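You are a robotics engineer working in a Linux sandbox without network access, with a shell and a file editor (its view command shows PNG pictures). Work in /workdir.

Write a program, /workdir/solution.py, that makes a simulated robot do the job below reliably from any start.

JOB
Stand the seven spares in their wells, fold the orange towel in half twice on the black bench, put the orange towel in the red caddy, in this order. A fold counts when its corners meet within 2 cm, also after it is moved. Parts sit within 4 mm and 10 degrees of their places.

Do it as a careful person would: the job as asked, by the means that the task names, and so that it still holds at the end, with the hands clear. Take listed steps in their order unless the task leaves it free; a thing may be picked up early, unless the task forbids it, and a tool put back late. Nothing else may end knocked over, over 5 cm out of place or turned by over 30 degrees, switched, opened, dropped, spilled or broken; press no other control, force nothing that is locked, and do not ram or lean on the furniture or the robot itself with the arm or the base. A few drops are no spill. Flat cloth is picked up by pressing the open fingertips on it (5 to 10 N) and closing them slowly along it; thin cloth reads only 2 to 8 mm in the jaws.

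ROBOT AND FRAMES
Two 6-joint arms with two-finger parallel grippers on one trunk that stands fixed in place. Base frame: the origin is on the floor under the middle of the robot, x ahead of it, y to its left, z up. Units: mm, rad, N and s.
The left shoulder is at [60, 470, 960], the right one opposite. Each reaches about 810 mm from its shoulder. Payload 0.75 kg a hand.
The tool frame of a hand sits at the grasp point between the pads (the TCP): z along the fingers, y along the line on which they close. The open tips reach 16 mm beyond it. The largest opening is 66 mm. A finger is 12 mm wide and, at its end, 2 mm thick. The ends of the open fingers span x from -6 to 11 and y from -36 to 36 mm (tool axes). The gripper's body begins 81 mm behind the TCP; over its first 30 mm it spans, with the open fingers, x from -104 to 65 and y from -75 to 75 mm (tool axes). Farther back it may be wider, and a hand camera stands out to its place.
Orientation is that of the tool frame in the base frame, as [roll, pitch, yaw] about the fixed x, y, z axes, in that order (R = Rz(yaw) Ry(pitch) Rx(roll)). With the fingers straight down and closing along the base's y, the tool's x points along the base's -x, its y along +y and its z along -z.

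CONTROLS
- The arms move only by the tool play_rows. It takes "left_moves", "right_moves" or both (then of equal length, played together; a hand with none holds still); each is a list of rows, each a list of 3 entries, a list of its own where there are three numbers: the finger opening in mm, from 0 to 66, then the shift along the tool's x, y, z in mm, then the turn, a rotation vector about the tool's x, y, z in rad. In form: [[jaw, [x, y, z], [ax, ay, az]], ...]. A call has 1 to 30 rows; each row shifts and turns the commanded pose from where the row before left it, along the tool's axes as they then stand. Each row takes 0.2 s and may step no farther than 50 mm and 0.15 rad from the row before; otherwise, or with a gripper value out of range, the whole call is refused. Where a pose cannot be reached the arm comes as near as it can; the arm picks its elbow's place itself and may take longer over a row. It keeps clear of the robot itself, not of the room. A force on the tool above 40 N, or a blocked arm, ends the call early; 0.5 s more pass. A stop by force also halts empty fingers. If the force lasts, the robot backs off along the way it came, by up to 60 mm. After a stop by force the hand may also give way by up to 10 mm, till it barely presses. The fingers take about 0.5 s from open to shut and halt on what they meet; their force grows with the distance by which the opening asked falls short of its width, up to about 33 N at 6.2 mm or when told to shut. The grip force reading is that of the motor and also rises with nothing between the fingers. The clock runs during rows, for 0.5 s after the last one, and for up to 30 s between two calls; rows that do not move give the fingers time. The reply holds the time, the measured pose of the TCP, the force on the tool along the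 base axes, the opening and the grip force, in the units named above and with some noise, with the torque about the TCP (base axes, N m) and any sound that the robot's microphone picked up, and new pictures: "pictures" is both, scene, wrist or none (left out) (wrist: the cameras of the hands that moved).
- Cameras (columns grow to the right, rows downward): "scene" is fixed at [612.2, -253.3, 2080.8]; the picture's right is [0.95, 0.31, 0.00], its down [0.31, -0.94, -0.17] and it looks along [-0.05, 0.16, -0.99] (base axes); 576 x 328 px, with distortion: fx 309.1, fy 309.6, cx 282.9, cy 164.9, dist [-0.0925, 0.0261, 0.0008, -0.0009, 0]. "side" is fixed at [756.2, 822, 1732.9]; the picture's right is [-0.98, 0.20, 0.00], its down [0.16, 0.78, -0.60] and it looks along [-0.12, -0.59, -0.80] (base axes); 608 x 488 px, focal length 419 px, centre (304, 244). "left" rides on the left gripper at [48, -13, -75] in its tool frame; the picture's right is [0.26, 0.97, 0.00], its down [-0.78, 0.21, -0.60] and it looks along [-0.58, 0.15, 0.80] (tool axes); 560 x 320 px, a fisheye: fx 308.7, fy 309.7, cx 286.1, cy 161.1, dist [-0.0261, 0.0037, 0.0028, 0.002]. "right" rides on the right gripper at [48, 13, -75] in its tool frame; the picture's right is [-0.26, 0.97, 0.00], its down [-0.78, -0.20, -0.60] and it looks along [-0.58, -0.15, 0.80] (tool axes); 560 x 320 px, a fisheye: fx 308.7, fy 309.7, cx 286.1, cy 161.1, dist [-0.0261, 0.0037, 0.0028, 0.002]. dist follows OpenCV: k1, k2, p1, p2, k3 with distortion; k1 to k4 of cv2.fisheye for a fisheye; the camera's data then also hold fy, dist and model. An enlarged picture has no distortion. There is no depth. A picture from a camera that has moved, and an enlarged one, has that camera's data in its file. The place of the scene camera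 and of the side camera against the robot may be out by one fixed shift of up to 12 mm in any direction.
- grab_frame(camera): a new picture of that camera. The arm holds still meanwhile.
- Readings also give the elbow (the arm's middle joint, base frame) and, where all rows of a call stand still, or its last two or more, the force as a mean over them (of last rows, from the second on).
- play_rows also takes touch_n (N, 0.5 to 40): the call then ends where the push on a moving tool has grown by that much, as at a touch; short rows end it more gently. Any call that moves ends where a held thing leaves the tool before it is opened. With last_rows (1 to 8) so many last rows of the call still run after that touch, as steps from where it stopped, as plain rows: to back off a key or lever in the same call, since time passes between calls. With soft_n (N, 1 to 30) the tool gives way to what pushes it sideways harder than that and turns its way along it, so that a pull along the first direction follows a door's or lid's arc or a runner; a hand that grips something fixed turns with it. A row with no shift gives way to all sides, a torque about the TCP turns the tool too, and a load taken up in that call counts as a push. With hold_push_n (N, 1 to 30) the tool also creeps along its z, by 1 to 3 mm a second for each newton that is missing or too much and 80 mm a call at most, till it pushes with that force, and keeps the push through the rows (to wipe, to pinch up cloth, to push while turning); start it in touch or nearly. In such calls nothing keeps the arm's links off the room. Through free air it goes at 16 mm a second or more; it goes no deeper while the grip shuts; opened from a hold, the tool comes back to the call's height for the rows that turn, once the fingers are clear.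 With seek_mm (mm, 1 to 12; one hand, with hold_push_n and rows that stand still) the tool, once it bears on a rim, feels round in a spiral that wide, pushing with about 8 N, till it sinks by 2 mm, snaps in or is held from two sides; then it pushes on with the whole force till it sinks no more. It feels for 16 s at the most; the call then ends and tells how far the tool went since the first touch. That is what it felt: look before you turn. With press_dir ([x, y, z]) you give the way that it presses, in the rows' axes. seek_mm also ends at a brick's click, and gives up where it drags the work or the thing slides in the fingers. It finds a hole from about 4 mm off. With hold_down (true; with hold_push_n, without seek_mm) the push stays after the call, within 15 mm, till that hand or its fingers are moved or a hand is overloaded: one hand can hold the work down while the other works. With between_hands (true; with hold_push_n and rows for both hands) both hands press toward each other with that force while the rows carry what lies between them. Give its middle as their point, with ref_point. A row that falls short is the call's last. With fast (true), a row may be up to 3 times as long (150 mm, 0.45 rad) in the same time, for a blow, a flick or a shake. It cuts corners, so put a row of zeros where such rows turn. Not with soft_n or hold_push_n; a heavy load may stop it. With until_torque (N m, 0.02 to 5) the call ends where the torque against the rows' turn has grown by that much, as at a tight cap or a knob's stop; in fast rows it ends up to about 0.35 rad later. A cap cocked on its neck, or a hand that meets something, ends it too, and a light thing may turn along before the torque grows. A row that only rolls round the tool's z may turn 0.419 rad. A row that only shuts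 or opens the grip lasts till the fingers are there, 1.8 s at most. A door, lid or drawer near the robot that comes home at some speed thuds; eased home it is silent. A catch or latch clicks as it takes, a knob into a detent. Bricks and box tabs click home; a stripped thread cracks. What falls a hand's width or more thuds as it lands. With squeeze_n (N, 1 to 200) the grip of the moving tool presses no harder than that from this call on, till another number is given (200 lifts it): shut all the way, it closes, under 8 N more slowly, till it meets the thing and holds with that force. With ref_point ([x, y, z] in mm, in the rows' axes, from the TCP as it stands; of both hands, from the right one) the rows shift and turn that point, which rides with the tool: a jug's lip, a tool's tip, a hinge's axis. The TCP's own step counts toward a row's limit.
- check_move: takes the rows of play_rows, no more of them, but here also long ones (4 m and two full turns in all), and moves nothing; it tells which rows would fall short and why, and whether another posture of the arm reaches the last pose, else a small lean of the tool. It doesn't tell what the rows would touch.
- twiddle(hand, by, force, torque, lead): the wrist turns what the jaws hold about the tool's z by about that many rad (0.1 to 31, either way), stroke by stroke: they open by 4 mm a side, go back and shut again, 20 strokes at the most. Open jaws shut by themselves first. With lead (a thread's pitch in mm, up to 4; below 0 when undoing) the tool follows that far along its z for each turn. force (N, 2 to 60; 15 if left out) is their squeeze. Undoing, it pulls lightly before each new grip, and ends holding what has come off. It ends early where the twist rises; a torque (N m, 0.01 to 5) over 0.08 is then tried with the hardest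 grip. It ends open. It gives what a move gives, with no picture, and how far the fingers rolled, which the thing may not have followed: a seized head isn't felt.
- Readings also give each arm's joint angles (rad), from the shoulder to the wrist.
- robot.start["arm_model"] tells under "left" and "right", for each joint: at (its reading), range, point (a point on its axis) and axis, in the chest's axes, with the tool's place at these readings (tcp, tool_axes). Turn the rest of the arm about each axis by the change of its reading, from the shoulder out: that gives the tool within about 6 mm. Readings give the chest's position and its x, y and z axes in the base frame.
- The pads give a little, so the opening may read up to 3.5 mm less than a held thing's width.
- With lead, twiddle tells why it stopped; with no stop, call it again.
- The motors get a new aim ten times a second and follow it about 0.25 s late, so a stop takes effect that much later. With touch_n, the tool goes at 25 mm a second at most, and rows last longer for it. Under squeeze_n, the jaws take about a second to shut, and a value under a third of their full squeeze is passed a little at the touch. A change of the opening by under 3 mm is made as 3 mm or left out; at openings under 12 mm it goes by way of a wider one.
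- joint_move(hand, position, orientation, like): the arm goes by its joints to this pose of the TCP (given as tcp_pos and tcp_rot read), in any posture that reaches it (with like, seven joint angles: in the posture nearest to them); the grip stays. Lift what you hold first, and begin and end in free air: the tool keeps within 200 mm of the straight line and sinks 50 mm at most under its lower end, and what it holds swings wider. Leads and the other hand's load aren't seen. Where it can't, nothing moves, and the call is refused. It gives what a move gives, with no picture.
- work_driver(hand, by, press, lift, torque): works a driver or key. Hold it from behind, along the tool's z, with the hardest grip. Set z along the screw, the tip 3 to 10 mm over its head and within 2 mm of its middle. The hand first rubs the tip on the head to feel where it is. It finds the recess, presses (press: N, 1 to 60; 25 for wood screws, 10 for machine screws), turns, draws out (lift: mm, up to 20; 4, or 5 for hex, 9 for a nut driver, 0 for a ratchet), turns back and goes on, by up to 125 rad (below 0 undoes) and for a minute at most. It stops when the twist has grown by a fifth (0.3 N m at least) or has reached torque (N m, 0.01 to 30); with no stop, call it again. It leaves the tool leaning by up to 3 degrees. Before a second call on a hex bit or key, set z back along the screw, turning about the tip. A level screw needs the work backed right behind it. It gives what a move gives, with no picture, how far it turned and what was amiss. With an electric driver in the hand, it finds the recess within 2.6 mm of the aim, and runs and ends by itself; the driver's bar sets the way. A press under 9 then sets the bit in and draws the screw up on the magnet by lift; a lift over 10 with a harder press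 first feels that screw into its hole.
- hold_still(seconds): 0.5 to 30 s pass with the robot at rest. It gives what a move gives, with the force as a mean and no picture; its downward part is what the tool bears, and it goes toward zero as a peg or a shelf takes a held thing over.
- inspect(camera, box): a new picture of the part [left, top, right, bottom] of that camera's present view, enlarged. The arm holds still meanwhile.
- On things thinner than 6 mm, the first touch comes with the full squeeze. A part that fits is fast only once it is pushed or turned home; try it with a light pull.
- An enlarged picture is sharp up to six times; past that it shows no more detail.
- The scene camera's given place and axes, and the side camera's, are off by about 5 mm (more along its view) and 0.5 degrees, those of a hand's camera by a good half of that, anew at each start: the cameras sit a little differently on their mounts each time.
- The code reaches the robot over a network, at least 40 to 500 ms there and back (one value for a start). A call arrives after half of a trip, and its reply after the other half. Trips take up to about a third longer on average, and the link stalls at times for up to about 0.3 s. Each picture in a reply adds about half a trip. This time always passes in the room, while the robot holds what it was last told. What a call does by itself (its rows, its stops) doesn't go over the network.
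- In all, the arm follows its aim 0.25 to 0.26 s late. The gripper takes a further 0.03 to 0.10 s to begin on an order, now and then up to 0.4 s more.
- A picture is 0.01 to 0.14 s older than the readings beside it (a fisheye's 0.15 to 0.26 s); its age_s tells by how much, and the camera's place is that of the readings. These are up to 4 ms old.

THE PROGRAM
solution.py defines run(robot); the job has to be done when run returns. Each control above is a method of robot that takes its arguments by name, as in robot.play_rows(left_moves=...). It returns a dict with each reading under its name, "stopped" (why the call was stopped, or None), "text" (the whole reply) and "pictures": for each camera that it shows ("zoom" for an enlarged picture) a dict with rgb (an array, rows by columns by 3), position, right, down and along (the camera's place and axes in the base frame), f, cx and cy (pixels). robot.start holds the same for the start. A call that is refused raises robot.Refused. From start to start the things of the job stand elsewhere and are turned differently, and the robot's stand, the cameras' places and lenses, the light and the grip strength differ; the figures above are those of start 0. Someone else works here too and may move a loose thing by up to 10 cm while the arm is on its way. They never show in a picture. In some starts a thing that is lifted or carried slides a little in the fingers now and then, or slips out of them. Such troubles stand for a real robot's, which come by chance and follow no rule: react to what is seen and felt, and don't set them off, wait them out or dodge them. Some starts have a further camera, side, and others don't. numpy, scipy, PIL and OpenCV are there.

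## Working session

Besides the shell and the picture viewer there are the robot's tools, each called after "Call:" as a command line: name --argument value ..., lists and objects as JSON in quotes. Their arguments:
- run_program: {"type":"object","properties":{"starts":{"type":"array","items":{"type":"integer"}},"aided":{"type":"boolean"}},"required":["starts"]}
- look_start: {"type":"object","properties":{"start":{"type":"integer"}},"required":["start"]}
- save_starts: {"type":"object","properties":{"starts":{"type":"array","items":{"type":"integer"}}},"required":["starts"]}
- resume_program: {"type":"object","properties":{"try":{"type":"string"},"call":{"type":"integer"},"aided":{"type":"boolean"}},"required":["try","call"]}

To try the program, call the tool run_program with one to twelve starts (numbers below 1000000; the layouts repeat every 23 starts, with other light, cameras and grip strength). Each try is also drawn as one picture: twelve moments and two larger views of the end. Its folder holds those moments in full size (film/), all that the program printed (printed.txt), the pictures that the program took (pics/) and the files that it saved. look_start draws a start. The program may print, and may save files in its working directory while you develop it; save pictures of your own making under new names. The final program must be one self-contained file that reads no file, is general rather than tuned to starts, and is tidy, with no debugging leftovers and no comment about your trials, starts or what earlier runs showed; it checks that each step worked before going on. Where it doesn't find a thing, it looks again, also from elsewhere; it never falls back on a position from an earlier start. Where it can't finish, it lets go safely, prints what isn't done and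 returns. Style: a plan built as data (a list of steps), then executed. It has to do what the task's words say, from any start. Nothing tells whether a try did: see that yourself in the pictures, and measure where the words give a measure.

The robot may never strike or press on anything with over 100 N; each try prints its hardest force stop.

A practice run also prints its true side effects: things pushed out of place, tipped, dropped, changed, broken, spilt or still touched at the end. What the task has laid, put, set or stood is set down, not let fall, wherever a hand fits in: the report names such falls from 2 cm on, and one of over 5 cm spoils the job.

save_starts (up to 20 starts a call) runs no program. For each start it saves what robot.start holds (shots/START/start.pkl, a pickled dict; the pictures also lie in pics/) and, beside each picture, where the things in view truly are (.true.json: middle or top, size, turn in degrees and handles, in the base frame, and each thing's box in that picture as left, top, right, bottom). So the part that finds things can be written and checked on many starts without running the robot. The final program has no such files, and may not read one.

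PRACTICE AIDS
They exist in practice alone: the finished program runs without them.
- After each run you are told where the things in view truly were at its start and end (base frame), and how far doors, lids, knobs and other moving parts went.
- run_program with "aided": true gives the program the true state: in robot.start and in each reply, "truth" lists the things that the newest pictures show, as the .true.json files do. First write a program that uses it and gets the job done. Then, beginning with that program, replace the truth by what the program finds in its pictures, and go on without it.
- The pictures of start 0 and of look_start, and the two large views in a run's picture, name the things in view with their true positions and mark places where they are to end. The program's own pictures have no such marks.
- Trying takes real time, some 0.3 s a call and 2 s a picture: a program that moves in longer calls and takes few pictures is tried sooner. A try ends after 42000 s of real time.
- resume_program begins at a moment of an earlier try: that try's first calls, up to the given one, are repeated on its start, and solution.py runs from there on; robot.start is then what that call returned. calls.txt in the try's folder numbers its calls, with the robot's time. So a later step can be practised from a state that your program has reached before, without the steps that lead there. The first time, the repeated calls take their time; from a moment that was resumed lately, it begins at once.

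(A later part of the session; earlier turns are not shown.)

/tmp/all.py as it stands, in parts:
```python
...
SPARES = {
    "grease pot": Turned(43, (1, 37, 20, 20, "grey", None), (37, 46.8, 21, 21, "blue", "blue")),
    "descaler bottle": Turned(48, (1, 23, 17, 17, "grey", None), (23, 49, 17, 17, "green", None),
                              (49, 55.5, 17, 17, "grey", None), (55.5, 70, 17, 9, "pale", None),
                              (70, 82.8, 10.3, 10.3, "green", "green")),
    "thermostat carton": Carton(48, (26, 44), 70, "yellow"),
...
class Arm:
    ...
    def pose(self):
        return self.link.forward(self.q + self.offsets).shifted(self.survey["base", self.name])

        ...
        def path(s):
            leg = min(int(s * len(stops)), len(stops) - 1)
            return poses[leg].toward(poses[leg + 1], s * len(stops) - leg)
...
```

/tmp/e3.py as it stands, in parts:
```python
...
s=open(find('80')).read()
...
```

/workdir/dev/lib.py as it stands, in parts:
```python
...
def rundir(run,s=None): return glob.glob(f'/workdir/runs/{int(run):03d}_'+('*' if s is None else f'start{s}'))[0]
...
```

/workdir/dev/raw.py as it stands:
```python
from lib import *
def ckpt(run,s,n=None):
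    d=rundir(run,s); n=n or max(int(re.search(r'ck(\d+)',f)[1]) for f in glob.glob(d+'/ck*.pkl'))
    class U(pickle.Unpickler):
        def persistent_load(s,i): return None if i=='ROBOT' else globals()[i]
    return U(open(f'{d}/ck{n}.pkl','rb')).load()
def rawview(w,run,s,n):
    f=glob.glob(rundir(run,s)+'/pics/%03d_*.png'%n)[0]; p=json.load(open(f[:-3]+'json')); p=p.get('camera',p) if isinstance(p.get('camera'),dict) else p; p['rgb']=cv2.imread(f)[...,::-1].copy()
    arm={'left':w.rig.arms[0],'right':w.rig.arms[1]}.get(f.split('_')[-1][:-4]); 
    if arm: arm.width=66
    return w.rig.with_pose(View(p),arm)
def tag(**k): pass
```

View /workdir/view/a.png

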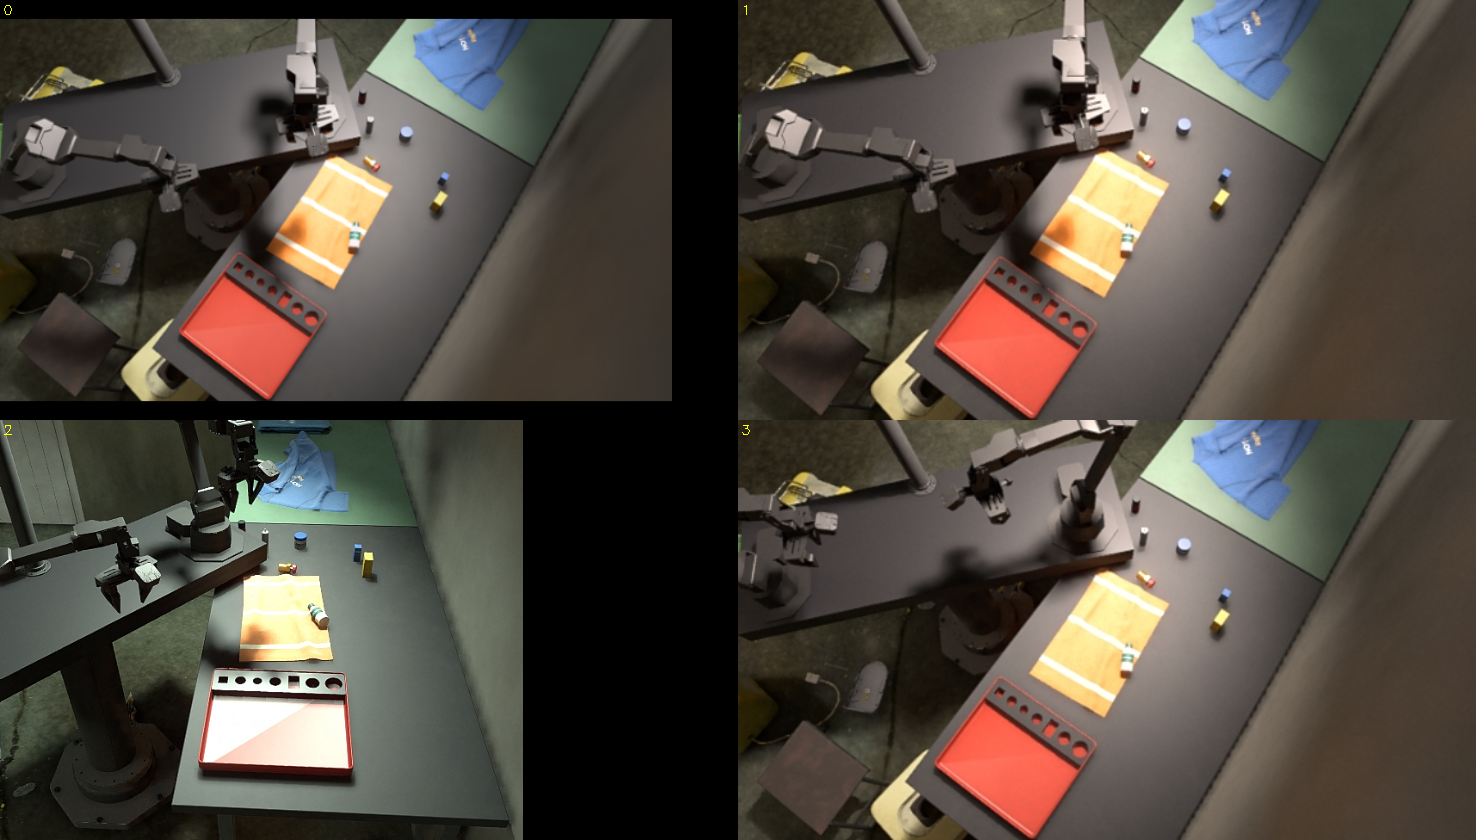

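```bash
cd /workdir/dev && cat > t85.py <<'E'
from raw import *
w=ckpt(77,200); name='thermostat carton'; sh=SPARES[name]; w.seated={'grease pot','descaler bottle'}; w.spares={n:w.spares[n] for n in w.seated}
out=''
for f in sorted(glob.glob(rundir(76,200)+'/pics/*_[lr]*.png')):
    n=int(os.path.basename(f)[:3])
    if 170<n<440:
        v=rawview(w,76,200,n); a=w.rig.arms[f.endswith('right.png')]; p=a.pose.p
        out+='%d%s(%d,%d,%d) '%(n,a.name[0],p[0],p[1],p[2]-w.bench)
print(out)
E
python3 t85.py; grep -h "HOP ther" ../runs/077_start200/notes.txt | cut -c1-200
```

```text
172r(464,-2,80) 176r(540,-326,97) 179r(538,-326,80) 195r(486,-336,136) 202l(567,348,134) 209l(579,281,75) 213l(463,2,80) 221l(424,50,135) 229r(414,-44,136) 235r(464,0,81) 240r(400,38,81) 247r(362,-14,137) 255r(358,-14,134) 262r(397,37,81) 267r(462,0,82) 274r(418,-51,134) 282r(421,-50,133) 288r(465,-1,79) 292r(398,39,79) 300r(361,-12,137) 308r(363,-16,135) 315r(397,39,80) 320r(463,-2,81) 327r(418,-48,136) 335r(418,-47,135) 341r(464,1,80) 345r(398,38,79) 353r(362,-13,136) 361r(362,-15,135) 367r(398,38,79) 371r(462,-1,78) 379r(420,-48,136) 387l(419,41,134) 395l(468,0,80) 399l(401,37,81) 407l(355,87,134) 417r(358,-9,133) 423r(400,40,81) 427r(462,0,77) 435r(420,-49,136) 
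[174] HOP thermostat carton left 1.72 [581.7 279.6 738.4][ -0.2   0.3 -76.9] [462.   -2.2 743. ][  0.    0.  -52.1] [ 0.  0. 48.][180.  20. 180.]
[199] HOP thermostat carton left 1.52 [467.8   0.1 741.7][ -0.1   0.1 -52. ] [398.   29.8 743. ][  0.    0.  -45.5] [ 0.  0. 48.][180.  20. 180.]
[225] HOP thermostat carton right 1.44 [402.3  33.5 741.8][ -0.3   0.4 -44.7] [398.  -50.2 743. ][  0.    0.  -38.8] [ 0.  0. 48.][-180.   10.  -90.]
[251] HOP thermostat carton right 1.84 [398.7 -48.8 740.8][ -0.2   0.4 -35.6] [ 493.5 -323.3  743. ][ 0.  0. -4.] [ 0.  0. 48.][180.   0. 180.]
```

```bash
cd /workdir && wc -l src/*.py && cat src/84_hops.py
```

```text
    19 src/00_head.py
   169 src/10_geometry.py
   147 src/20_edges.py
   103 src/30_caddy.py
   148 src/35_spares.py
   156 src/37_spotting.py
   173 src/38_cloth.py
    43 src/40_fingers.py
    62 src/50_kinematics.py
   127 src/60_survey.py
   312 src/70_rig.py
   149 src/80_scene.py
   167 src/82_stock.py
   129 src/84_hops.py
   310 src/86_handling.py
   183 src/88_cloth_handling.py
   212 src/90_towel.py
    62 src/95_plan.py
  2671 total
# ---------------------------------------------------------------- planning how to carry a spare

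FINGER_GAP = 8.0
STAND = np.array([130.0, 200.0, -125.0])  # the front, side and top of the robot's stand, from a shoulder
Hop = collections.namedtuple("Hop", "cost arm name grasp start goal")


def obstacles(work, but=None):
    """Points on the caddy and on the spares."""
    rack = [(x, y, RACK_TOP) for x in np.arange(-165, 166, 7.5) for y in np.arange(RACK_EDGE, CADDY_HALF[1], 7.5)]
    corners = np.column_stack([CORNER_SIGNS * CADDY_HALF, np.full(4, CADDY_RIM)])
    rim = [line_edge(corners[i - 1], corners[i], 6)[0] for i in range(4)]
    things = [pose(SPARES[name].spots[0]) for name, pose in work.spares.items() if name != but]
    return np.concatenate([work.caddy(np.concatenate([rack, *rim]))] + things)


def clearance(work, arm, tool, boxes, points):
    """How far a hand at this pose stays from the points, the bench, the towel's wrinkles and the robot's stand."""
    corners = tool(box_corners(boxes))
    stand = np.max((corners - arm.link.shoulder) * [1, np.sign(arm.link.shoulder[1]), 1] - STAND, axis=1)
    near = np.all((points > corners.min(axis=0) - 25) & (points < corners.max(axis=0) + 25), axis=1)
    height = corners[:, 2].min() - work.bench
    if height < 30 and work.towel.depth(corners[corners[:, 2] < work.bench + height + 5]).max() > -10:
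        height = max(height - 10, min(height - 5, -2))
    return min(box_gap(boxes, tool.inverse()(points[near])), stand.min(), height + 3)


def width_in(shape, grasp):
    """How wide the spare is where the fingers pass it."""
    if not shape.round:
        return 2 * float(np.abs(grasp.R[:2, 1]) @ shape.half)
    return 2 * max(max(band[2:4]) for band in shape.bands if band[1] > grasp.p[2] - 17)


def jaw_for(shape, grasp):
    return min(OPEN, width_in(shape, grasp) + 2 * FINGER_GAP)


def awkwardness(work, arm, tool, boxes, points):
    """The cost of working at this pose; infinite where the arm can't take it or the hand doesn't fit."""
    if abs(tool.R[2, 1]) > 0.3 or tool.R[2, 2] > -0.1 or arm.ease(tool) < 0:
        return np.inf
    ease, spin = arm.ease(tool, arm.raised(tool, 90)), arm.polar(tool)[5]
    room = clearance(work, arm, tool, boxes, points) if ease >= 0 and abs(spin) < 2.4 else 0
    lean = math.acos(min(-tool.R[2, 2], 1)) + 2 * abs(tool.R[2, 1])
    return np.inf if room < 1 else 10 * max(0.12 - ease, 0) + 0.2 * spin ** 2 + 8 / min(room, 20) + lean * (1.5 * lean + 0.5)


def twins(shape, pose, any_turn=False):
    """The poses, turned about its own axis, in which a spare looks the same."""
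    count = 24 if shape.round or any_turn else 4 if shape.half[0] == shape.half[1] else 2
    return [pose * Pose(R=about_z(2 * math.pi * i / count)) for i in range(count)]


def grasps(shape, pose):
    """Ways to hold a spare that rests at this pose, as poses of the tool in the spare's axes, each with a cost."""
    upright = pose.R[2, 2] > 0.8
    pitches = range(0, 81, 10) if upright else range(-170, 181, 10)
    sides = [0] if shape.round else [side * 90 + skew for side in range(len(set(shape.half))) for skew in (0, -20, 20)]
    holds = [(shape.grip_height if upright else shape.height * (0.6 + 0.25 * pose.R[2, 2]), 0, 0.0)]
    holds += [(shape.height - 8, 0, 2.0), (shape.height - 8, 9, 4.0)] if upright else [
        (holds[0][0], 8, 0.5), (holds[0][0], 12, 2.5), (shape.grip_height, 8, 0.5)]
    for (height, short, cost), pitch, side in itertools.product(holds, np.radians(pitches), np.radians(sides)):
        grasp = Pose(UP * height, hand_axes(side, level(side) * pitch)) * Pose(-UP * short)
        yield grasp, cost + 10 * abs(wrap(side, math.pi / 2))


def plan_hop(work, name, goals, arms=None):
    """The easiest way to take a spare to one of these poses, or None."""
    shape, points, best = SPARES[name], obstacles(work, name), None
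    starts = twins(shape, work.spares[name])
    for arm, (grasp, cost) in itertools.product(arms or work.arms, grasps(shape, work.spares[name])):
        boxes, ends = hand_boxes(jaw_for(shape, grasp)), []
        for poses in (starts, goals):
            if cost < (best.cost if best else np.inf):
                costs = [awkwardness(work, arm, pose * grasp, boxes, points) for pose in poses]
                cost += min(costs)
                ends.append(poses[int(np.argmin(costs))])
        if cost < (best.cost if best else np.inf):
            best = Hop(cost, arm, name, grasp, *ends)
    return best


def free_spot(work, name, arms, radius):
    """A flat place to put a spare down, clear of the others and about this far from each of these arms."""
    places = places_in_reach(work, 8.0)
    on_towel = work.towel.depth(places)
    radii = np.array([arm.radius(places) for arm in arms])
    cost = np.max(np.abs(radii - radius) / 70 + 10 * ramp(radii, 620, 680), axis=0)
    cost += 6 * ramp(work.top.depth(places), 80, 20) + 6 * ramp(np.abs(on_towel), 42, 26)
    cost += 8 * ramp(Outline.rectangle(work.caddy, 2 * CADDY_HALF).depth(places), -90, -30)
    cost[on_towel > 0] += 5 * work.roughness(places[on_towel > 0])
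    for other, pose in work.spares.items():
        cost += 6 * (other != name) * ramp(np.linalg.norm(places - SPARES[other].middle(pose), axis=1), 150, 50)
    for spot in work.bad_spots:
        cost += 2 * ramp(np.linalg.norm(places - spot, axis=1), 60, 20)
    return Pose(places[np.argmin(cost)])


def next_hop(work, name):
    """The next carry on a spare's way to its well: into it, to where both arms reach, or to a handier stance."""
    shape, pose, arms = SPARES[name], work.spares[name], work.arms
    upright = pose.R[2, 2] > 0.8
    direct = plan_hop(work, name, twins(shape, seat_of(work.caddy, name))) if upright else None
    relay = free_spot(work, name, arms, 560 if len(arms) > 1 else 470)
    if direct and (direct.cost < 6 or length(relay.p - pose.p) < 60):
        return direct
    hop = plan_hop(work, name, twins(shape, relay, any_turn=True) if shape.round else handy_turns(work, relay))
    for arm in arms:
        hop = hop or direct or plan_hop(work, name, twins(shape, free_spot(work, name, [arm], 450), True), [arm])
    for arm in arms:
        spot = free_spot(work, name, [arm], 430)
        spot = spot * Pose(R=about_z(heading(arm.outward(spot.p))))
        lying = [spot * Pose(R=about_z(angle)) * rest for angle in np.arange(6) * math.pi / 3
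                 for rest in shape.stances["lying"]]
        hop = hop or (None if upright else plan_hop(work, name, sum((twins(shape, goal) for goal in lying), []), [arm]))
    return hop


def handy_turns(work, spot):
    """A carton's poses on a spot with a side about square to the arm that serves the rack."""
    bearing = heading(rack_arm(work).outward(spot.p))
    return [spot * Pose(R=about_z(bearing + quarter * math.pi / 2 + skew)) for quarter in range(4) for skew in (0, -0.2, 0.2)]


def rack_arm(work):
    return min(work.arms, key=lambda arm: arm.radius(work.caddy.p))
```

```bash
cd /workdir && cat src/95_plan.py && cat mk.sh && cat dev/t22.py
```

```text
# ---------------------------------------------------------------- the plan

TRIES = 10
Step = collections.namedtuple("Step", "what action arguments", defaults=[()])

PLAN = [
    Step("find the red caddy", find_caddy),
    Step("find the bench and the towel", find_bench),
    Step("calibrate the arms by the caddy", calibrate_arms),
    *[Step(f"stand the {name} in its well", seat_spare, (name,)) for name in SPARES],
    Step("check that all spares stand in their wells", check_seats),
    Step("fold the towel in half along its length", fold_along),
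    Step("fold the towel in half across", fold_across),
    Step("square the towel's corners", square_corners, (10, 14)),
    Step("put the towel in the caddy", stow_towel),
    Step("square the towel's corners in the caddy", square_corners, (17, 17)),
    Step("check that the spares still stand in their wells", check_spares_stayed),
]


def free_hands(work):
    """Puts down what is held, opens the hands and lifts them clear."""
    holding = [arm for arm in work.arms if arm.least_width]
    if holding and work.held:
        lay_aside(work)
    elif holding:
        lower_towel(work, holding)
    work.held = None
    for arm in work.arms:
        if arm.jaw < arm.width + 3:
            work.rig.grip([arm], min(max(arm.width + 2 * FINGER_GAP, 30), OPEN), 2)
    for arm in work.arms:
        rise(work, arm)


def carry_out(work, step):
    """Does a step; after a mishap, frees the hands and tries it again."""
    for work.attempt in range(TRIES):
        try:
            if work.attempt:
                free_hands(work)
            return step.action(work, *step.arguments)
        except (Mishap, work.rig.robot.Refused) as mishap:
            note("MISHAP", step.what, mishap)
            print(f"While trying to {step.what}: {mishap}")
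    raise Unfinished(f"it went wrong {TRIES} times")


def run(robot):
    work = Workplace(robot)
    for index, step in enumerate(PLAN):
        try:
            carry_out(work, step)
        except Unfinished as reason:
            with contextlib.suppress(Unfinished, Mishap, robot.Refused):
                free_hands(work)
                work.rig.park(*work.rig.arms)
            print(f"Stopped: {reason}. Not done: {'; '.join(step.what for step in PLAN[index:])}.")
            return
    print("The job is done.")


#!/bin/bash
cd /workdir; cat src/*.py > /tmp/all.py; python3 dev/lint.py /tmp/all.py || { echo "def run(robot): pass" > solution.py; exit 1; }
cat src/*.py dev/x_base.py dev/$1 > solution.py; echo "$2" >> solution.py; python3 -m py_compile solution.py
from lib import *
import time,types
def fake(s):
    st,T=shot(s); w=Workplace(types.SimpleNamespace(start=st)); c=tcaddy(T); w.caddy_key=w.survey.new_landmark(c)
    w.top=Outline.rectangle(c*Pose([136,359,0]),BENCH_SIZE); w.towel=Outline.around(np.array(T['orange towel']['corners']),c.R[:,0]); w.roughness=lambda p:0
    w.arms=[a for a in w.rig.arms if w.top.depth(a.link.shoulder)>-700]
    w.spares={n:tspare(T,n) for n in SPARES}; return w,T
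if __name__=='__main__':
  for s in map(int,sys.argv[1:]) if sys.argv[1:] else range(23):
    w,T=fake(s); out=''; t=time.time()
    for n in SPARES:
        out+=' | '+n[:3]
        for i in range(4):
            h=next_hop(w,n)
            if not h: out+=' NONE'; w.spares[n]=seat_of(w.caddy,n); break
            out+=' %s%d:%.0f'%(h.arm.name[0],round(np.degrees(np.arccos(-h.grasp.R[2,2]))),h.cost); w.spares[n]=h.goal
            if length(h.goal.p-seat_of(w.caddy,n).p)<1: break
    print(s,'%.0fs'%(time.time()-t),out)
```

```bash
cd /workdir && cat src/86_handling.py
```

```text
# ---------------------------------------------------------------- handling the spares

OVER_ALL = 135.0  # height of the grasp point at which the fingertips pass over any spare


def nearest_twin(shape, pose, like):
    """Of the poses in which the spare looks the same, the one turned most like another."""
    if shape.round:
        local = pose.R.T @ like.R
        return pose * Pose(R=about_z(math.atan2(local[1, 0] - local[0, 1], local[0, 0] + local[1, 1])))
    return max(twins(shape, pose), key=lambda twin: np.trace(twin.R.T @ like.R))


def travel(work, arm, tool):
    """Takes the hand over everything in its way to a pose, so high that a held spare could slide without touching."""
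    rig, boxes, start = work.rig, hand_boxes(arm.width), arm.goal
    rig.park(*[other for other in rig.arms if other is not arm])
    points, lowest, sweeps = obstacles(work, work.held and work.hop.name), work.bench + OVER_ALL, [(boxes, 0, 20)]
    if work.held:
        shape, lowest = SPARES[work.hop.name], min(start.p[2], tool.p[2])
        load, slide = work.held(shape.spots[0]), shape.top(start * work.held) - start.p[2] + 16
        sweeps.append((np.array([[load.min(axis=0), load.max(axis=0)]]), slide, 6))
    for height in lowest + np.arange(0, 200, 8):
        ends = [arm.raised(end, max(height - end.p[2], 0)) for end in (start, tool)]
        poses = [arm.from_polar(polar) for polar in np.linspace(arm.polar(ends[0]), arm.polar(ends[1]), 30)]
        if all(clearance(work, arm, pose.shifted(-UP * drop), body, points) > room
               for body, drop, room in sweeps for pose in poses):
            break
    speed, sinks = 110.0 if work.held else 200.0, ends[1].p[2] > tool.p[2] + 3
    if ends[0].p[2] > start.p[2] + 3:
        rig.line(arm, ends[0], speed, rest=0)
    rig.swing(arm, ends[1] if sinks else tool, speed, rest=0 if sinks else 2)
    if sinks:
        rig.line(arm, tool, 0.7 * speed, rest=2)


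def rise(work, arm):
    """Lifts a hand clear of everything on the bench."""
    if arm.pose.p[2] < work.bench + OVER_ALL - 10:
        work.rig.line(arm, arm.raised(arm.pose, work.bench + OVER_ALL - arm.pose.p[2]), 100.0)


def viewpoint(work, arm, tool, target):
    """A pose above all spares, turned about like the tool, from which the hand's camera sees the target well."""
    boxes, points = hand_boxes(OPEN), obstacles(work)
    facing = heading(np.cross(tool.R[:, 1], UP))
    pitch = np.clip(math.asin(tool.R[:, 2] @ level(facing)), -0.4, 0.4)
    for facing, pitch in ((facing, pitch), (facing, pitch - 0.25), (heading(arm.outward(target)), 0.0),
                          (heading(arm.outward(target)), 0.55)):
        R = hand_axes(facing, level(facing) * pitch)
        camera, sight = R @ (arm.mount.p * [1, 0, 1]), R @ [-0.4, 0, 1]
        pose = Pose(target - camera + sight * (work.bench + OVER_ALL + camera[2] - target[2]) / sight[2], R)
        if arm.ease(pose) > 0 and clearance(work, arm, pose, boxes, points) > 10:
            break
    return pose


def sight_spare(work, arm, name, reach):
    """Looks with the hand's camera for a spare round the place where it is expected; returns its fit or None."""
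    return recognise(work, work.rig.look(arm), name, places_near(work, SPARES[name].middle(work.spares[name]), reach))


def check_hold(work, view):
    """Finds how the spare sits in the fingers, in which it may have slid, and marks what it hides of the picture."""
    tool, shape, whole = work.hop.arm.pose, SPARES[work.hop.name], copy.copy(view)
    whole.hidden = None

    def slid(slide, tilt):
        anchor = (tool * Pose(R=turn([0, tilt, 0])) * work.held).shifted(-UP * slide)
        freedom = carried(anchor.p - tool.p) @ in_axes(tool.R) @ np.diag([2.0, 1.5, 1.5, 0.015, 0.035, 0.03])
        return fit_spare(whole, shape, anchor, freedom)

    fits = [slid(slide, tilt) for slide in (0, 6, 12, 19, 26, 33, -6, -12) for tilt in (0, -0.12, 0.12)]
    if not likeliest(fits, 0.38):
        fits += [slid(slide, tilt) for slide in (0, 7) for tilt in np.arange(-1.5, 1.6, 0.15)]
    best = likeliest(fits, max(1.2 * fits[0].likeness + 0.02, LIKELY)) or fits[0]
    note("hold", fits.index(best), best.likeness, best.share, (tool.inverse() * best.pose).minus(work.held) * [1, 1, 1, 57, 57, 57])
    tag(what="held", name=work.hop.name, fit=(best.pose.p, best.pose.R))
    if best.likeness > LIKELY:
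        work.held = tool.inverse() * best.pose
    hide_behind(view, shape, best.pose)


def sight_grasp(work):
    """Looks at the spare that is to be taken and returns the hand's pose for that."""
    _, arm, name, grasp, start, _ = work.hop
    if not sight_spare(work, arm, name, 24):
        give_up_place(work, name, f"the {name} isn't where it was seen")
    tool = work.spares[name] * grasp
    if length(tool.minus(start * grasp) * [1, 1, 1, 50, 50, 50]) > 20 or arm.ease(tool) < -0.06:
        work.misses.append((name, SPARES[name].middle(start)))
        raise Mishap(f"the {name} lies otherwise than it seemed")
    return tool


def just_over(work, tool):
    """The pose over a grasp at which the fingertips clear the spare."""
    name = work.hop.name
    return work.hop.arm.raised(tool, SPARES[name].top(work.spares[name]) + 28 - tool.p[2])


def pick_up(work, hop):
    """Looks at the spare from close by, takes it and lifts it a little."""
    rig, arm, name, shape = work.rig, hop.arm, hop.name, SPARES[hop.name]
    work.hop, work.spares[name], arm.jaw = hop, hop.start, jaw_for(shape, hop.grasp)
    travel(work, arm, viewpoint(work, arm, hop.start * hop.grasp, shape.middle(hop.start)))
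    tool = sight_grasp(work)
    travel(work, arm, just_over(work, tool))
    if tool.R[2, 0] > -0.25:
        tool = sight_grasp(work)
    rig.follow({arm: arm.swing_to(just_over(work, tool), tool)}, 60.0)
    rig.settle({arm: tool}, 2.0, 2)
    note("at", arm.pose.minus(tool) * [1, 1, 1, 57, 57, 57])
    work.verified.add(name)
    rig.grip([arm], 0.0, squeeze_n=25 if shape.round else 14)
    note("shut", arm.width, rig.reply[arm.name + "_grasp_force"], arm.pose.minus(tool) * [1, 1, 1, 57, 57, 57])
    if not 2 < arm.width < width_in(shape, hop.grasp) + 4:
        give_up_place(work, name, f"the fingers missed the {name}")
    grasp = work.spares[name].inverse() * arm.pose
    square = Pose(R=about_z(0 if shape.round else -wrap(heading(grasp.R[:, 1]), math.pi / 2)))
    work.held, arm.least_width = (square * grasp).inverse(), min(0.5 * arm.width, 12)
    work.held.p[1] -= work.held(UP * grasp.p[2])[1]
    rig.line(arm, arm.raised(tool, 32), 80.0, rest=2)
    check_hold(work, rig.look(arm))


def let_go(work):
    """Opens the fingers round a spare that rests, and lifts them clear of it."""
    rig, arm, name, shape = work.rig, work.hop.arm, work.hop.name, SPARES[work.hop.name]
    work.spares[name], work.held, tool = arm.pose * work.held, None, arm.pose
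    rig.grip([arm], jaw_for(shape, work.hop.grasp), 2)
    rig.line(arm, just_over(work, tool), 70.0, rest=0)
    travel(work, arm, viewpoint(work, arm, tool, shape.middle(work.spares[name])))


def misplacement(work, place):
    """How far the held spare is from this pose."""
    return (work.hop.arm.pose * work.held).minus(place)


def carry_over(work, place, height):
    """Takes the held spare to this height over a place and looks whether it can be put there as it is held."""
    arm, name = work.hop.arm, work.hop.name
    travel(work, arm, arm.raised(place * work.held.inverse(), height))
    view = work.rig.look(arm)
    check_hold(work, view)
    tool = place * work.held.inverse()
    if arm.ease(tool) < -0.06 or clearance(work, arm, tool, hand_boxes(arm.width), obstacles(work, name)) < -4:
        raise Mishap(f"the {name} slid in the fingers")
    return view


def steer(work, place, height, speed):
    """Moves the held spare to a height over a place."""
    arm = work.hop.arm
    foot = (arm.goal * work.held).nudged(-misplacement(work, place)).shifted(UP * height)
    work.rig.line(arm, foot * work.held.inverse(), speed, rest=2)
    note("steer", height, misplacement(work, place) * [1, 1, 1, 57, 57, 57], arm.force)


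def inch(work, aside, drop):
    """Lowers the held spare and swings its foot aside from the wrist, whose joints stick least."""
    arm, goal = work.hop.arm, work.hop.arm.goal
    wrist = Pose(goal(-UP * arm.link.hand))
    lever = goal(work.held.p) - wrist.p
    swing = np.cross(UP, aside) / lever[2]
    pose = wrist * Pose(R=turn(swing)) * wrist.inverse() * goal
    work.rig.line(arm, pose.shifted(-UP * (drop + np.cross(swing, lever)[2])), 30.0, rest=0, touching=True)


def feel_in(work, place):
    """Lowers the held spare in small steps, keeping it over a well; tells whether its foot passed the rim."""
    arm, free = work.hop.arm, work.hop.arm.force[2]
    for step in range(14):
        error = misplacement(work, place)[:3]
        note("inch", error, arm.force)
        if error[2] < WELL_DEPTH - 5:
            return True
        if arm.force[2] > free + 5:
            return False
        aligned = length(error[:2]) < 0.7 + 0.1 * step or abs(error[2] - WELL_DEPTH - 1) > 3.5
        inch(work, -0.8 * at_height(error, 0) * (error[2] > WELL_DEPTH - 2), 2.5 * aligned)
    return False


def set_down(work, place):
    """Carries the held spare to a free place and lets it go once it bears."""
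    rig, arm, name = work.rig, work.hop.arm, work.hop.name
    carry_over(work, place, 30)
    steer(work, place, 6, 50.0)
    rig.press(arm, 2.5, 7)
    note("down", misplacement(work, place) * [1, 1, 1, 57, 57, 57], arm.force)
    let_go(work)
    fit = sight_spare(work, arm, name, 70)
    if not fit or abs(math.acos(min(fit.pose.R[2, 2], 1)) - math.acos(min(place.R[2, 2], 1))) > 0.06:
        work.bad_spots.append(place.p)


def sight_well(work, view, near):
    """The held spare's pose in its well, as this picture shows the rack."""
    fit = Fit(view, caddy_edges, work.caddy, work.survey.freedom(view, work.caddy.p, work.caddy_key, loose(1, 1, 0.5)))
    tag(caddy=(fit.pose.p, fit.pose.R))
    note("well", fit.score, fit.share, fit.strain, fit.pose(well_mouth(work.hop.name)) - work.caddy(well_mouth(work.hop.name)))
    if fit.score < 0.1 + 0.04 * min(fit.strain, 2.5):
        raise Mishap("the caddy isn't where it was seen")
    return nearest_twin(SPARES[work.hop.name], seat_of(fit.pose, work.hop.name), near)


def insert(work):
    """Carries the held spare to its well, feels it in and lets it go once it stands on the well's floor."""
    rig, arm, name = work.rig, work.hop.arm, work.hop.name
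    place = sight_well(work, carry_over(work, work.hop.goal, WELL_DEPTH + 26), work.hop.goal)
    for attempt in range(12):
        steer(work, place, WELL_DEPTH + 8, 40.0)
        view = rig.look(arm)
        check_hold(work, view)
        place = sight_well(work, view, place)
        if feel_in(work, place.shifted(0.7 * math.sqrt(max(attempt - 1, 0)) * level(2.4 * attempt))):
            inch(work, np.zeros(3), misplacement(work, place)[2] - 8)
            rig.press(arm, 3, 7)
            if misplacement(work, place)[2] > 3:
                check_hold(work, rig.look(arm))
            note("in", attempt, misplacement(work, place) * [1, 1, 1, 57, 57, 57], arm.force)
            if misplacement(work, place)[2] < 5 + attempt / 4:
                let_go(work)
                confirm_seat(work, rig.look(arm), name)
                return
        rig.line(arm, arm.pose.shifted(UP * (WELL_DEPTH + 18 - misplacement(work, place)[2])), 50.0)
    raise Mishap(f"the {name} didn't go into its well")


def confirm_seat(work, view, name):
    """Notes whether a picture shows the spare upright and all the way down in its well."""
    seat = seat_of(work.caddy, name)
    for other in work.seated - {name}:
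        if length(work.spares[other].p - view.pose.p) < length(seat.p - view.pose.p):
            hide_behind(view, SPARES[other], work.spares[other])
    fit, *proud = [fit_spare(view, SPARES[name].in_well(), seat.shifted(UP * height), loose(1.5, 1.5, 1.5, 0.025, 0.04), 0.25)
                   for height in (0, 14, WELL_DEPTH)]
    good = likeliest([fit, *proud], 1.1 * LIKELY) is fit and fit.strain < 4.5
    tag(what="seat", name=name, fit=(fit.pose.p, fit.pose.R))
    note("seat", name, good, fit.likeness, fit.share, fit.strain, fit.pose.minus(seat) * [1, 1, 1, 57, 57, 57])
    if good:
        work.seated.add(name)
        work.spares[name] = seat
    else:
        work.seated.discard(name)
    return good


def inspect_seat(work, name):
    """Looks from close by whether a spare stands in its well."""
    arm, target = rack_arm(work), SPARES[name].middle(seat_of(work.caddy, name))
    arm.jaw, across_row = OPEN, heading(arm.outward(target) + 2 * work.caddy.R[:, 1]) + work.dither(0.1)
    travel(work, arm, viewpoint(work, arm, Pose(R=hand_axes(across_row)), target))
    return confirm_seat(work, work.rig.look(arm), name)


def lay_aside(work):
    """Puts the held spare down on a free spot, the way up that it was taken."""
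    _, arm, name, _, start, _ = work.hop
    spot, boxes, points = free_spot(work, name, [arm], 450), hand_boxes(OPEN), obstacles(work, name)
    place = Pose(spot.p + start.p - on_surfaces(work, start.p), start.R)
    turned = [place.nudged(np.append(np.zeros(5), angle)) for angle in np.radians(range(0, 360, 15))]
    set_down(work, min(turned, key=lambda pose: awkwardness(work, arm, pose * work.held.inverse(), boxes, points)))


def seat_spare(work, name):
    """Brings a spare to its well, by as many carries as that takes; a neighbour that is in the way goes first."""
    for _ in range(8):
        if name in work.seated:
            return
        take_stock(work)
        seat = seat_of(work.caddy, name)
        if name in work.verified and length(work.spares.get(name, seat).p - seat.p) < 30 and inspect_seat(work, name):
            return
        if name not in work.spares:
            search_from_hands(work, name)
        apart = {other: length(pose.p - work.spares[name].p) for other, pose in work.spares.items()}
        queue = [other for other in sorted(apart, key=apart.get) if apart[other] < 150 and other not in work.seated]
        hop = next(filter(None, (next_hop(work, other) for other in queue)), None)
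        if not hop:
            give_up_place(work, name, f"no hand can get at the {name}")
        note("HOP", hop.name, hop.arm.name, hop.cost, hop.start, hop.goal, hop.grasp)
        pick_up(work, hop)
        if length(hop.goal.p - seat_of(work.caddy, hop.name).p) < 1:
            insert(work)
        else:
            set_down(work, hop.goal)
    raise Mishap(f"the {name} isn't in its well yet")


def check_seats(work):
    """Looks at each well, and seats a spare again that doesn't stand in it."""
    check_caddy(work)
    amiss = [name for name in SPARES if not inspect_seat(work, name)]
    for name in amiss:
        seat_spare(work, name)
    if amiss and work.attempt < 4:
        raise Mishap(f"the {' and the '.join(amiss)} had to be seated again")


def check_spares_stayed(work):
    """Looks whether the spares still stand in their wells, and draws the arms back."""
    amiss = [name for name in SPARES if not inspect_seat(work, name)]
    work.rig.park(*work.arms)
    if amiss:
        raise Mishap(f"the {' and the '.join(amiss)} can't be seen in the well")
```

```bash
cd /workdir && cat src/82_stock.py src/80_scene.py
```

```text
# ---------------------------------------------------------------- taking stock

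ARM_REACH = 830.0
FALLEN = ["lying", "upside down"]


def seat_of(caddy, name):
    return caddy * Pose(at_height(well_mouth(name), CADDY_FLOOR))


def on_surfaces(work, points):
    """The points dropped onto what lies under them: the bench, the towel, the caddy's floor or its rack."""
    points, local = np.array(points, float), work.caddy.inverse()(points)[..., :2]
    in_well = np.any([np.linalg.norm(local - well_mouth(name)[:2], axis=-1) < 6 for name in WELLS], axis=0)
    in_caddy = np.where((local[..., 1] > RACK_EDGE) & ~in_well, RACK_TOP, CADDY_FLOOR)
    points[..., 2] = work.bench + np.where(np.all(np.abs(local) < CADDY_HALF, axis=-1), in_caddy,
                                           CLOTH * (work.towel.depth(points) > 0))
    return points


def places_near(work, centre, radius, step=3.5):
    grid = Plan(Pose(centre), (radius, radius), step).points.reshape(-1, 3)
    return on_surfaces(work, grid[np.linalg.norm(grid - centre, axis=1) <= radius])


def places_in_reach(work, step):
    places = places_near(work, work.top.middle, length(BENCH_SIZE) / 2 + 60, step)
    nearest = np.min([arm.radius(places) for arm in work.arms], axis=0)
    return places[(work.top.depth(places) > -35) & (nearest < ARM_REACH)]


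def look_over(work, points):
    """An overhead picture of these points and of what stands on them, with the arms out of the way."""
    work.rig.park(*work.rig.arms)
    points = np.atleast_2d(points)
    return work.rig.overview(np.concatenate([points + [x, y, z] for x, y in 30 * CORNER_SIGNS for z in (0, 90)]))


def without_caddy(work, view):
    """The picture with the caddy's edges hidden, so that they aren't taken for those of a spare."""
    view, caddy = copy.copy(view), work.caddy
    view.hidden = np.array(getattr(view, "hidden", np.zeros(view.rgb.shape[:2], np.uint8)))
    points, tangents = caddy_edges(caddy.inverse()(view.pose.p))
    starts, ends = (np.round(view.pixels(caddy(points + step * tangents))).astype(int) for step in (-3, 3))
    widths = np.ceil(2.5 * view.focal[0] / np.linalg.norm(caddy(points) - view.pose.p, axis=1)).astype(int)
    for start, end, width in zip(*(column[view.holds(starts, -30)].tolist() for column in (starts, ends, widths))):
        cv2.line(view.hidden, start, end, 1, width)
    return view


def search_spare(work, view, name, places):
    """Fits of a spare as it is expected and, unless that is plain, on these places; weighed by how likely they are."""
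    shape, view, fits = SPARES[name], without_caddy(work, view), []
    if name in work.spares:
        fits.append(refit_spare(view, shape, work.spares[name], 4.0))
        fits[0].likeness *= 1.1
    for stances, odds in ((["standing"], 1.0), (FALLEN, 0.8 if name in work.verified else 0.6)):
        if not likeliest(vacant(work, name, fits), 0.55 * odds):
            for fit in spot_spare(view, shape, places, stances, 4 + len(places) // 10000):
                misses = sum(other == name and length(shape.middle(fit.pose) - place) < 20 for other, place in work.misses)
                strayed = name not in work.verified and on_surfaces(work, fit.pose.p)[2] > work.bench
                fit.likeness *= odds * 0.7 ** (misses + strayed + (work.top.depth(shape.middle(fit.pose)) < 0))
                fits.append(fit)
    return fits


def vacant(work, name, fits):
    """Those fits of a spare that don't lie where another one is."""
    taken = [SPARES[other].middle(pose) for other, pose in work.spares.items() if other != name]
    return [fit for fit in fits if all(length((SPARES[name].middle(fit.pose) - place)[:2]) > 15 for place in taken)]


def recognise(work, view, name, places, least=LIKELY):
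    """Notes where a picture shows a spare, and returns its fit or None."""
    best = likeliest(vacant(work, name, search_spare(work, view, name, places)), least)
    if best:
        work.spares[name] = nearest_twin(SPARES[name], best.pose, work.spares.get(name, best.pose))
    return best


def give_up_place(work, name, why):
    """Stops believing that a spare is where it was seen."""
    work.misses.append((name, SPARES[name].middle(work.spares.pop(name))))
    raise Mishap(why)


def likeliest(fits, least):
    return max((fit for fit in fits if fit.likeness >= least), key=lambda fit: fit.likeness, default=None)


def best_together(fits):
    """Of each spare's fits, the one that makes all spares most likely together, with no two in one place."""
    names, spots, table = list(fits), [], {}
    for row, name in enumerate(names):
        for fit in sorted(fits[name], key=lambda fit: -fit.likeness):
            spots.append(SPARES[name].middle(fit.pose)[:2])
            table.setdefault((row, next(i for i, spot in enumerate(spots) if length(spot - spots[-1]) < 24)), fit)
    gains = np.zeros((len(names), len(spots)))
    for cell, fit in table.items():
        gains[cell] = math.sqrt(fit.likeness)
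    return {names[cell[0]]: table[cell] for cell in zip(*linear_sum_assignment(-gains)) if cell in table}


def forget_unverified(work):
    work.spares = {name: pose for name, pose in work.spares.items() if name in work.verified}


def find_missing(work):
    """Searches all of the bench from overhead for the spares whose places aren't known for sure."""
    forget_unverified(work)
    view, places, fits = look_over(work, places_in_reach(work, 40.0)), places_in_reach(work, 4.0), {}
    for name in SPARES:
        if name not in work.spares:
            least = LIKELY * min(0.8 + 0.3 * sum(other == name for other, _ in work.misses), 1.8)
            fits[name] = [fit for fit in vacant(work, name, search_spare(work, view, name, places)) if fit.likeness >= least]
    for name, fit in best_together(fits).items():
        note("found", name, (fit.likeness, fit.pose))
        work.spares[name] = fit.pose


def take_stock(work):
    """Looks from overhead where the caddy and the towel are, and the spares that aren't in their wells yet."""
    check_caddy(work)
    find_towel(work)
    work.spares.update({name: seat_of(work.caddy, name) for name in work.seated})
    expected = {name: SPARES[name].middle(pose) for name, pose in work.spares.items() if name not in work.seated}
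    if expected:
        view = look_over(work, on_surfaces(work, list(expected.values())))
        for name, place in expected.items():
            if not recognise(work, view, name, places_near(work, place, 15)):
                note("stock", name, None)
                del work.spares[name]
    if len(work.spares) < len(SPARES):
        find_missing(work)


def sweep_views(work):
    """Pictures of the bench from the hands' cameras, one after another, each with the point that it looks at."""
    for arm in work.arms:
        work.rig.park(*[other for other in work.rig.arms if other is not arm])
        middle = heading(work.top.middle - arm.link.shoulder)
        for swing, radius in itertools.product(np.arange(-1.2, 1.3, 0.4), (380, 640)):
            target = at_height(arm.link.shoulder + radius * level(middle + swing), work.bench)
            pose = aimed(arm, target + 340 * UP - 130 * arm.outward(target), target)
            if work.top.depth(target) > -60 and arm.ease(pose) > 0 and in_free_air(work, arm, pose):
                work.rig.swing(arm, pose, rest=2)
                yield work.rig.look(arm), target


def search_from_hands(work, name):
    """Looks for a spare with the hands' cameras, from several places over the bench."""
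    forget_unverified(work)
    places, fits = places_in_reach(work, 4.0), []
    for view, target in sweep_views(work):
        fits += vacant(work, name, search_spare(work, view, name, places[np.linalg.norm(places - target, axis=1) < 220]))
        if likeliest(fits, 2.2 * LIKELY):
            break
    best = likeliest(fits, 1.2 * LIKELY)
    note("sweep", name, best and (best.likeness, best.pose))
    if not best:
        work.misses.clear()
        raise Mishap(f"the {name} was not found")
    work.spares[name] = best.pose
    work.verified.add(name)
    find_missing(work)


# ---------------------------------------------------------------- the workplace

class Workplace:
    """What is known of the bench and the things on it."""

    def __init__(self, robot):
        self.rig = Rig(robot)
        self.survey, self.arms = self.rig.survey, self.rig.arms
        self.caddy_key = self.top = self.towel = self.roughness = None
        self.spares, self.seated = {}, set()
        self.verified = set()  # the spares that were told from the others from close by
        self.misses, self.bad_spots = [], []
        self.hop = self.held = None
        self.attempt, self.dice = 0, np.random.default_rng(0)
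        self.hem = self.lower_end = None  # from the top layer's end to its stripe; where the lower layers end

    @property
    def bench(self):
        return self.survey.bench

    @property
    def caddy(self):
        return self.survey.landmark(self.caddy_key)

    def dither(self, size):
        """Nothing at a step's first try, and something of about this size at later ones, so that they differ."""
        return self.dice.uniform(-size, size) * min(self.attempt, 3)


def caddy_corners(pose):
    return pose(np.column_stack([CORNER_SIGNS * CADDY_HALF, np.full(4, CADDY_RIM / 2)]))


def find_caddy(work):
    """Finds the caddy, and by it the bench's height, from overhead."""
    rig = work.rig
    for _ in range(3):
        rig.park(*rig.arms)
        for rough in spot_caddy(rig.look())[:3]:
            view = rig.zoom(caddy_corners(rough), margin=30)
            ray = np.append(unit(rough.p - view.pose.p), np.zeros(3))
            fit = fit_caddy(view, rough, np.column_stack([loose(6, 6, 0, 0.01, 0.03), 40 * ray]))
            if fit.score > 0.45 - 0.02 * len(work.seated):
                work.caddy_key = work.survey.new_landmark(fit.pose)
                work.survey.add(work.caddy_key, fit)
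                return
    raise Unfinished("the red caddy was not found")


def check_caddy(work):
    """Looks from overhead whether the caddy is still in its place, and finds it anew if not."""
    work.rig.park(*work.rig.arms)
    fit = Fit(work.rig.zoom(caddy_corners(work.caddy), margin=30), caddy_edges, work.caddy, loose(3, 3, spin=0.01))
    if fit.score < 0.25 or fit.strain > 1.5:
        note("caddy moved", fit.score, fit.strain)
        find_caddy(work)


def find_bench(work):
    """Finds the bench's top, which arms reach it, and the towel on it."""
    work.top = spot_bench(work.rig.look(), work.caddy)
    work.arms = [arm for arm in work.rig.arms if work.top.depth(arm.link.shoulder) > -600]
    find_towel(work)


def find_towel(work):
    """Finds the towel's outline from overhead, and how wrinkled it is where."""
    rig = work.rig
    for _ in range(3):
        rig.park(*rig.arms)
        work.top = Outline([at_height(corner, work.bench) for corner in work.top.corners])
        rough = spot_towel(rig.look(), work.top)
        if rough:
            view = rig.zoom(rough.corners, margin=60)
            work.towel = towel = spot_towel(view, work.top) or rough
            work.roughness = lambda points: roughness(view, towel, points)
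            tag(what="towel", corners=towel.corners)
            note("towel", towel.corners[:, :2].ravel(), towel.length, towel.widths, towel.misfit)
            return view
    raise Unfinished("the orange towel was not found")


def sight_caddy(work, view):
    """Fits the caddy in a picture and, where that works, improves the calibration by it."""
    fit = fit_caddy(view, work.caddy, work.survey.freedom(view, work.caddy.p, work.caddy_key))
    good = fit.score > 0.45 and fit.share > 0.12 and fit.strain < 6
    note("caddy", view.source[0], fit.score, fit.share, fit.strain, good)
    if good:
        work.survey.add(work.caddy_key, fit)
    return good


def aimed(arm, eye, target, roll=0.0):
    """The tool pose that puts the hand's camera at eye with the target showing between the fingertips."""
    sight = arm.mount.R @ unit([0.0, -0.2, 1.0])
    wanted = unit(target - eye)
    R = hand_axes(heading(wanted))
    axis = np.cross(R @ sight, wanted)
    R = turn(wanted * roll) @ turn(unit(axis) * math.asin(length(axis))) @ R
    return Pose(eye - R @ arm.mount.p, R)


def calibration_pose(work, arm, target, steepest):
    """The reachable view of a target that tells most about the arm, or else the one that looks down most steeply."""
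    survey, bearing = work.survey, heading(target - arm.link.shoulder)
    best = (-np.inf, None)
    for swing, radius, height, roll in itertools.product(
            (-0.9, -0.45, 0, 0.45, 0.9), (220, 330, 440, 540), (230, 320, 410), (-0.7, 0, 0.7)):
        eye = at_height(arm.link.shoulder + radius * level(bearing + swing), work.bench + height)
        pose = aimed(arm, eye, target, roll)
        steepness = height / length(target - eye)
        if arm.ease(pose) < 0.1 or steepness < 0.38 or not in_free_air(work, arm, pose):
            continue
        slope = survey.slope((arm.name, arm.link.inverse(pose), arm.mount), eye)[:, :survey.blocks["mount", "scene"].start]
        spread = slope @ survey.spread[:slope.shape[1], :slope.shape[1]] @ slope.T
        gain = np.linalg.slogdet(spread + survey.JITTER)[1] - length(target - eye) / 500
        best = max(best, (min(steepness, 0.85) - abs(roll) - abs(swing) if steepest else gain, pose), key=lambda b: b[0])
    return best[1]


def in_free_air(work, arm, pose):
    """Whether a hand at this pose is well clear of the bench's things, the robot's stand and the other arm's rest."""
    others = [other.rest_pose().p for other in work.rig.arms if other is not arm]
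    over_stand = pose.p[0] < 260 and abs(pose.p[1]) < 700
    return (pose.p[2] > work.bench + (200 if over_stand else 145) and length((pose.p - others[0])[:2]) > 330
            and length((pose.p - arm.link.shoulder)[:2]) > 200)


def calibrate(work, arm, count=6):
    """Looks at the caddy from several sides to learn the arm's joint offsets and its camera's mount."""
    rig, views, good = work.rig, [], 0
    while good < count and len(views) < count + 4:
        target = work.caddy([0, 60 - 7 * len(views), RACK_TOP])
        with contextlib.suppress(Mishap):
            rig.swing(arm, calibration_pose(work, arm, target, steepest=not views), rest=2)
        far = length(arm.pose.p - target) > 400
        views.append(rig.zoom(caddy_corners(work.caddy), arm, 40 if good else 90) if far else rig.look(arm))
        good += sight_caddy(work, views[-1])
    if sum(sight_caddy(work, work.survey.withdraw(view)) for view in views) < 4:
        raise Mishap(f"the {arm.name} hand's camera can't make out the caddy")


def calibrate_arms(work):
    check_caddy(work)
    for arm in sorted(work.arms, key=lambda arm: arm.radius(work.caddy.p)):
        calibrate(work, arm)
        work.rig.park(arm)
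```

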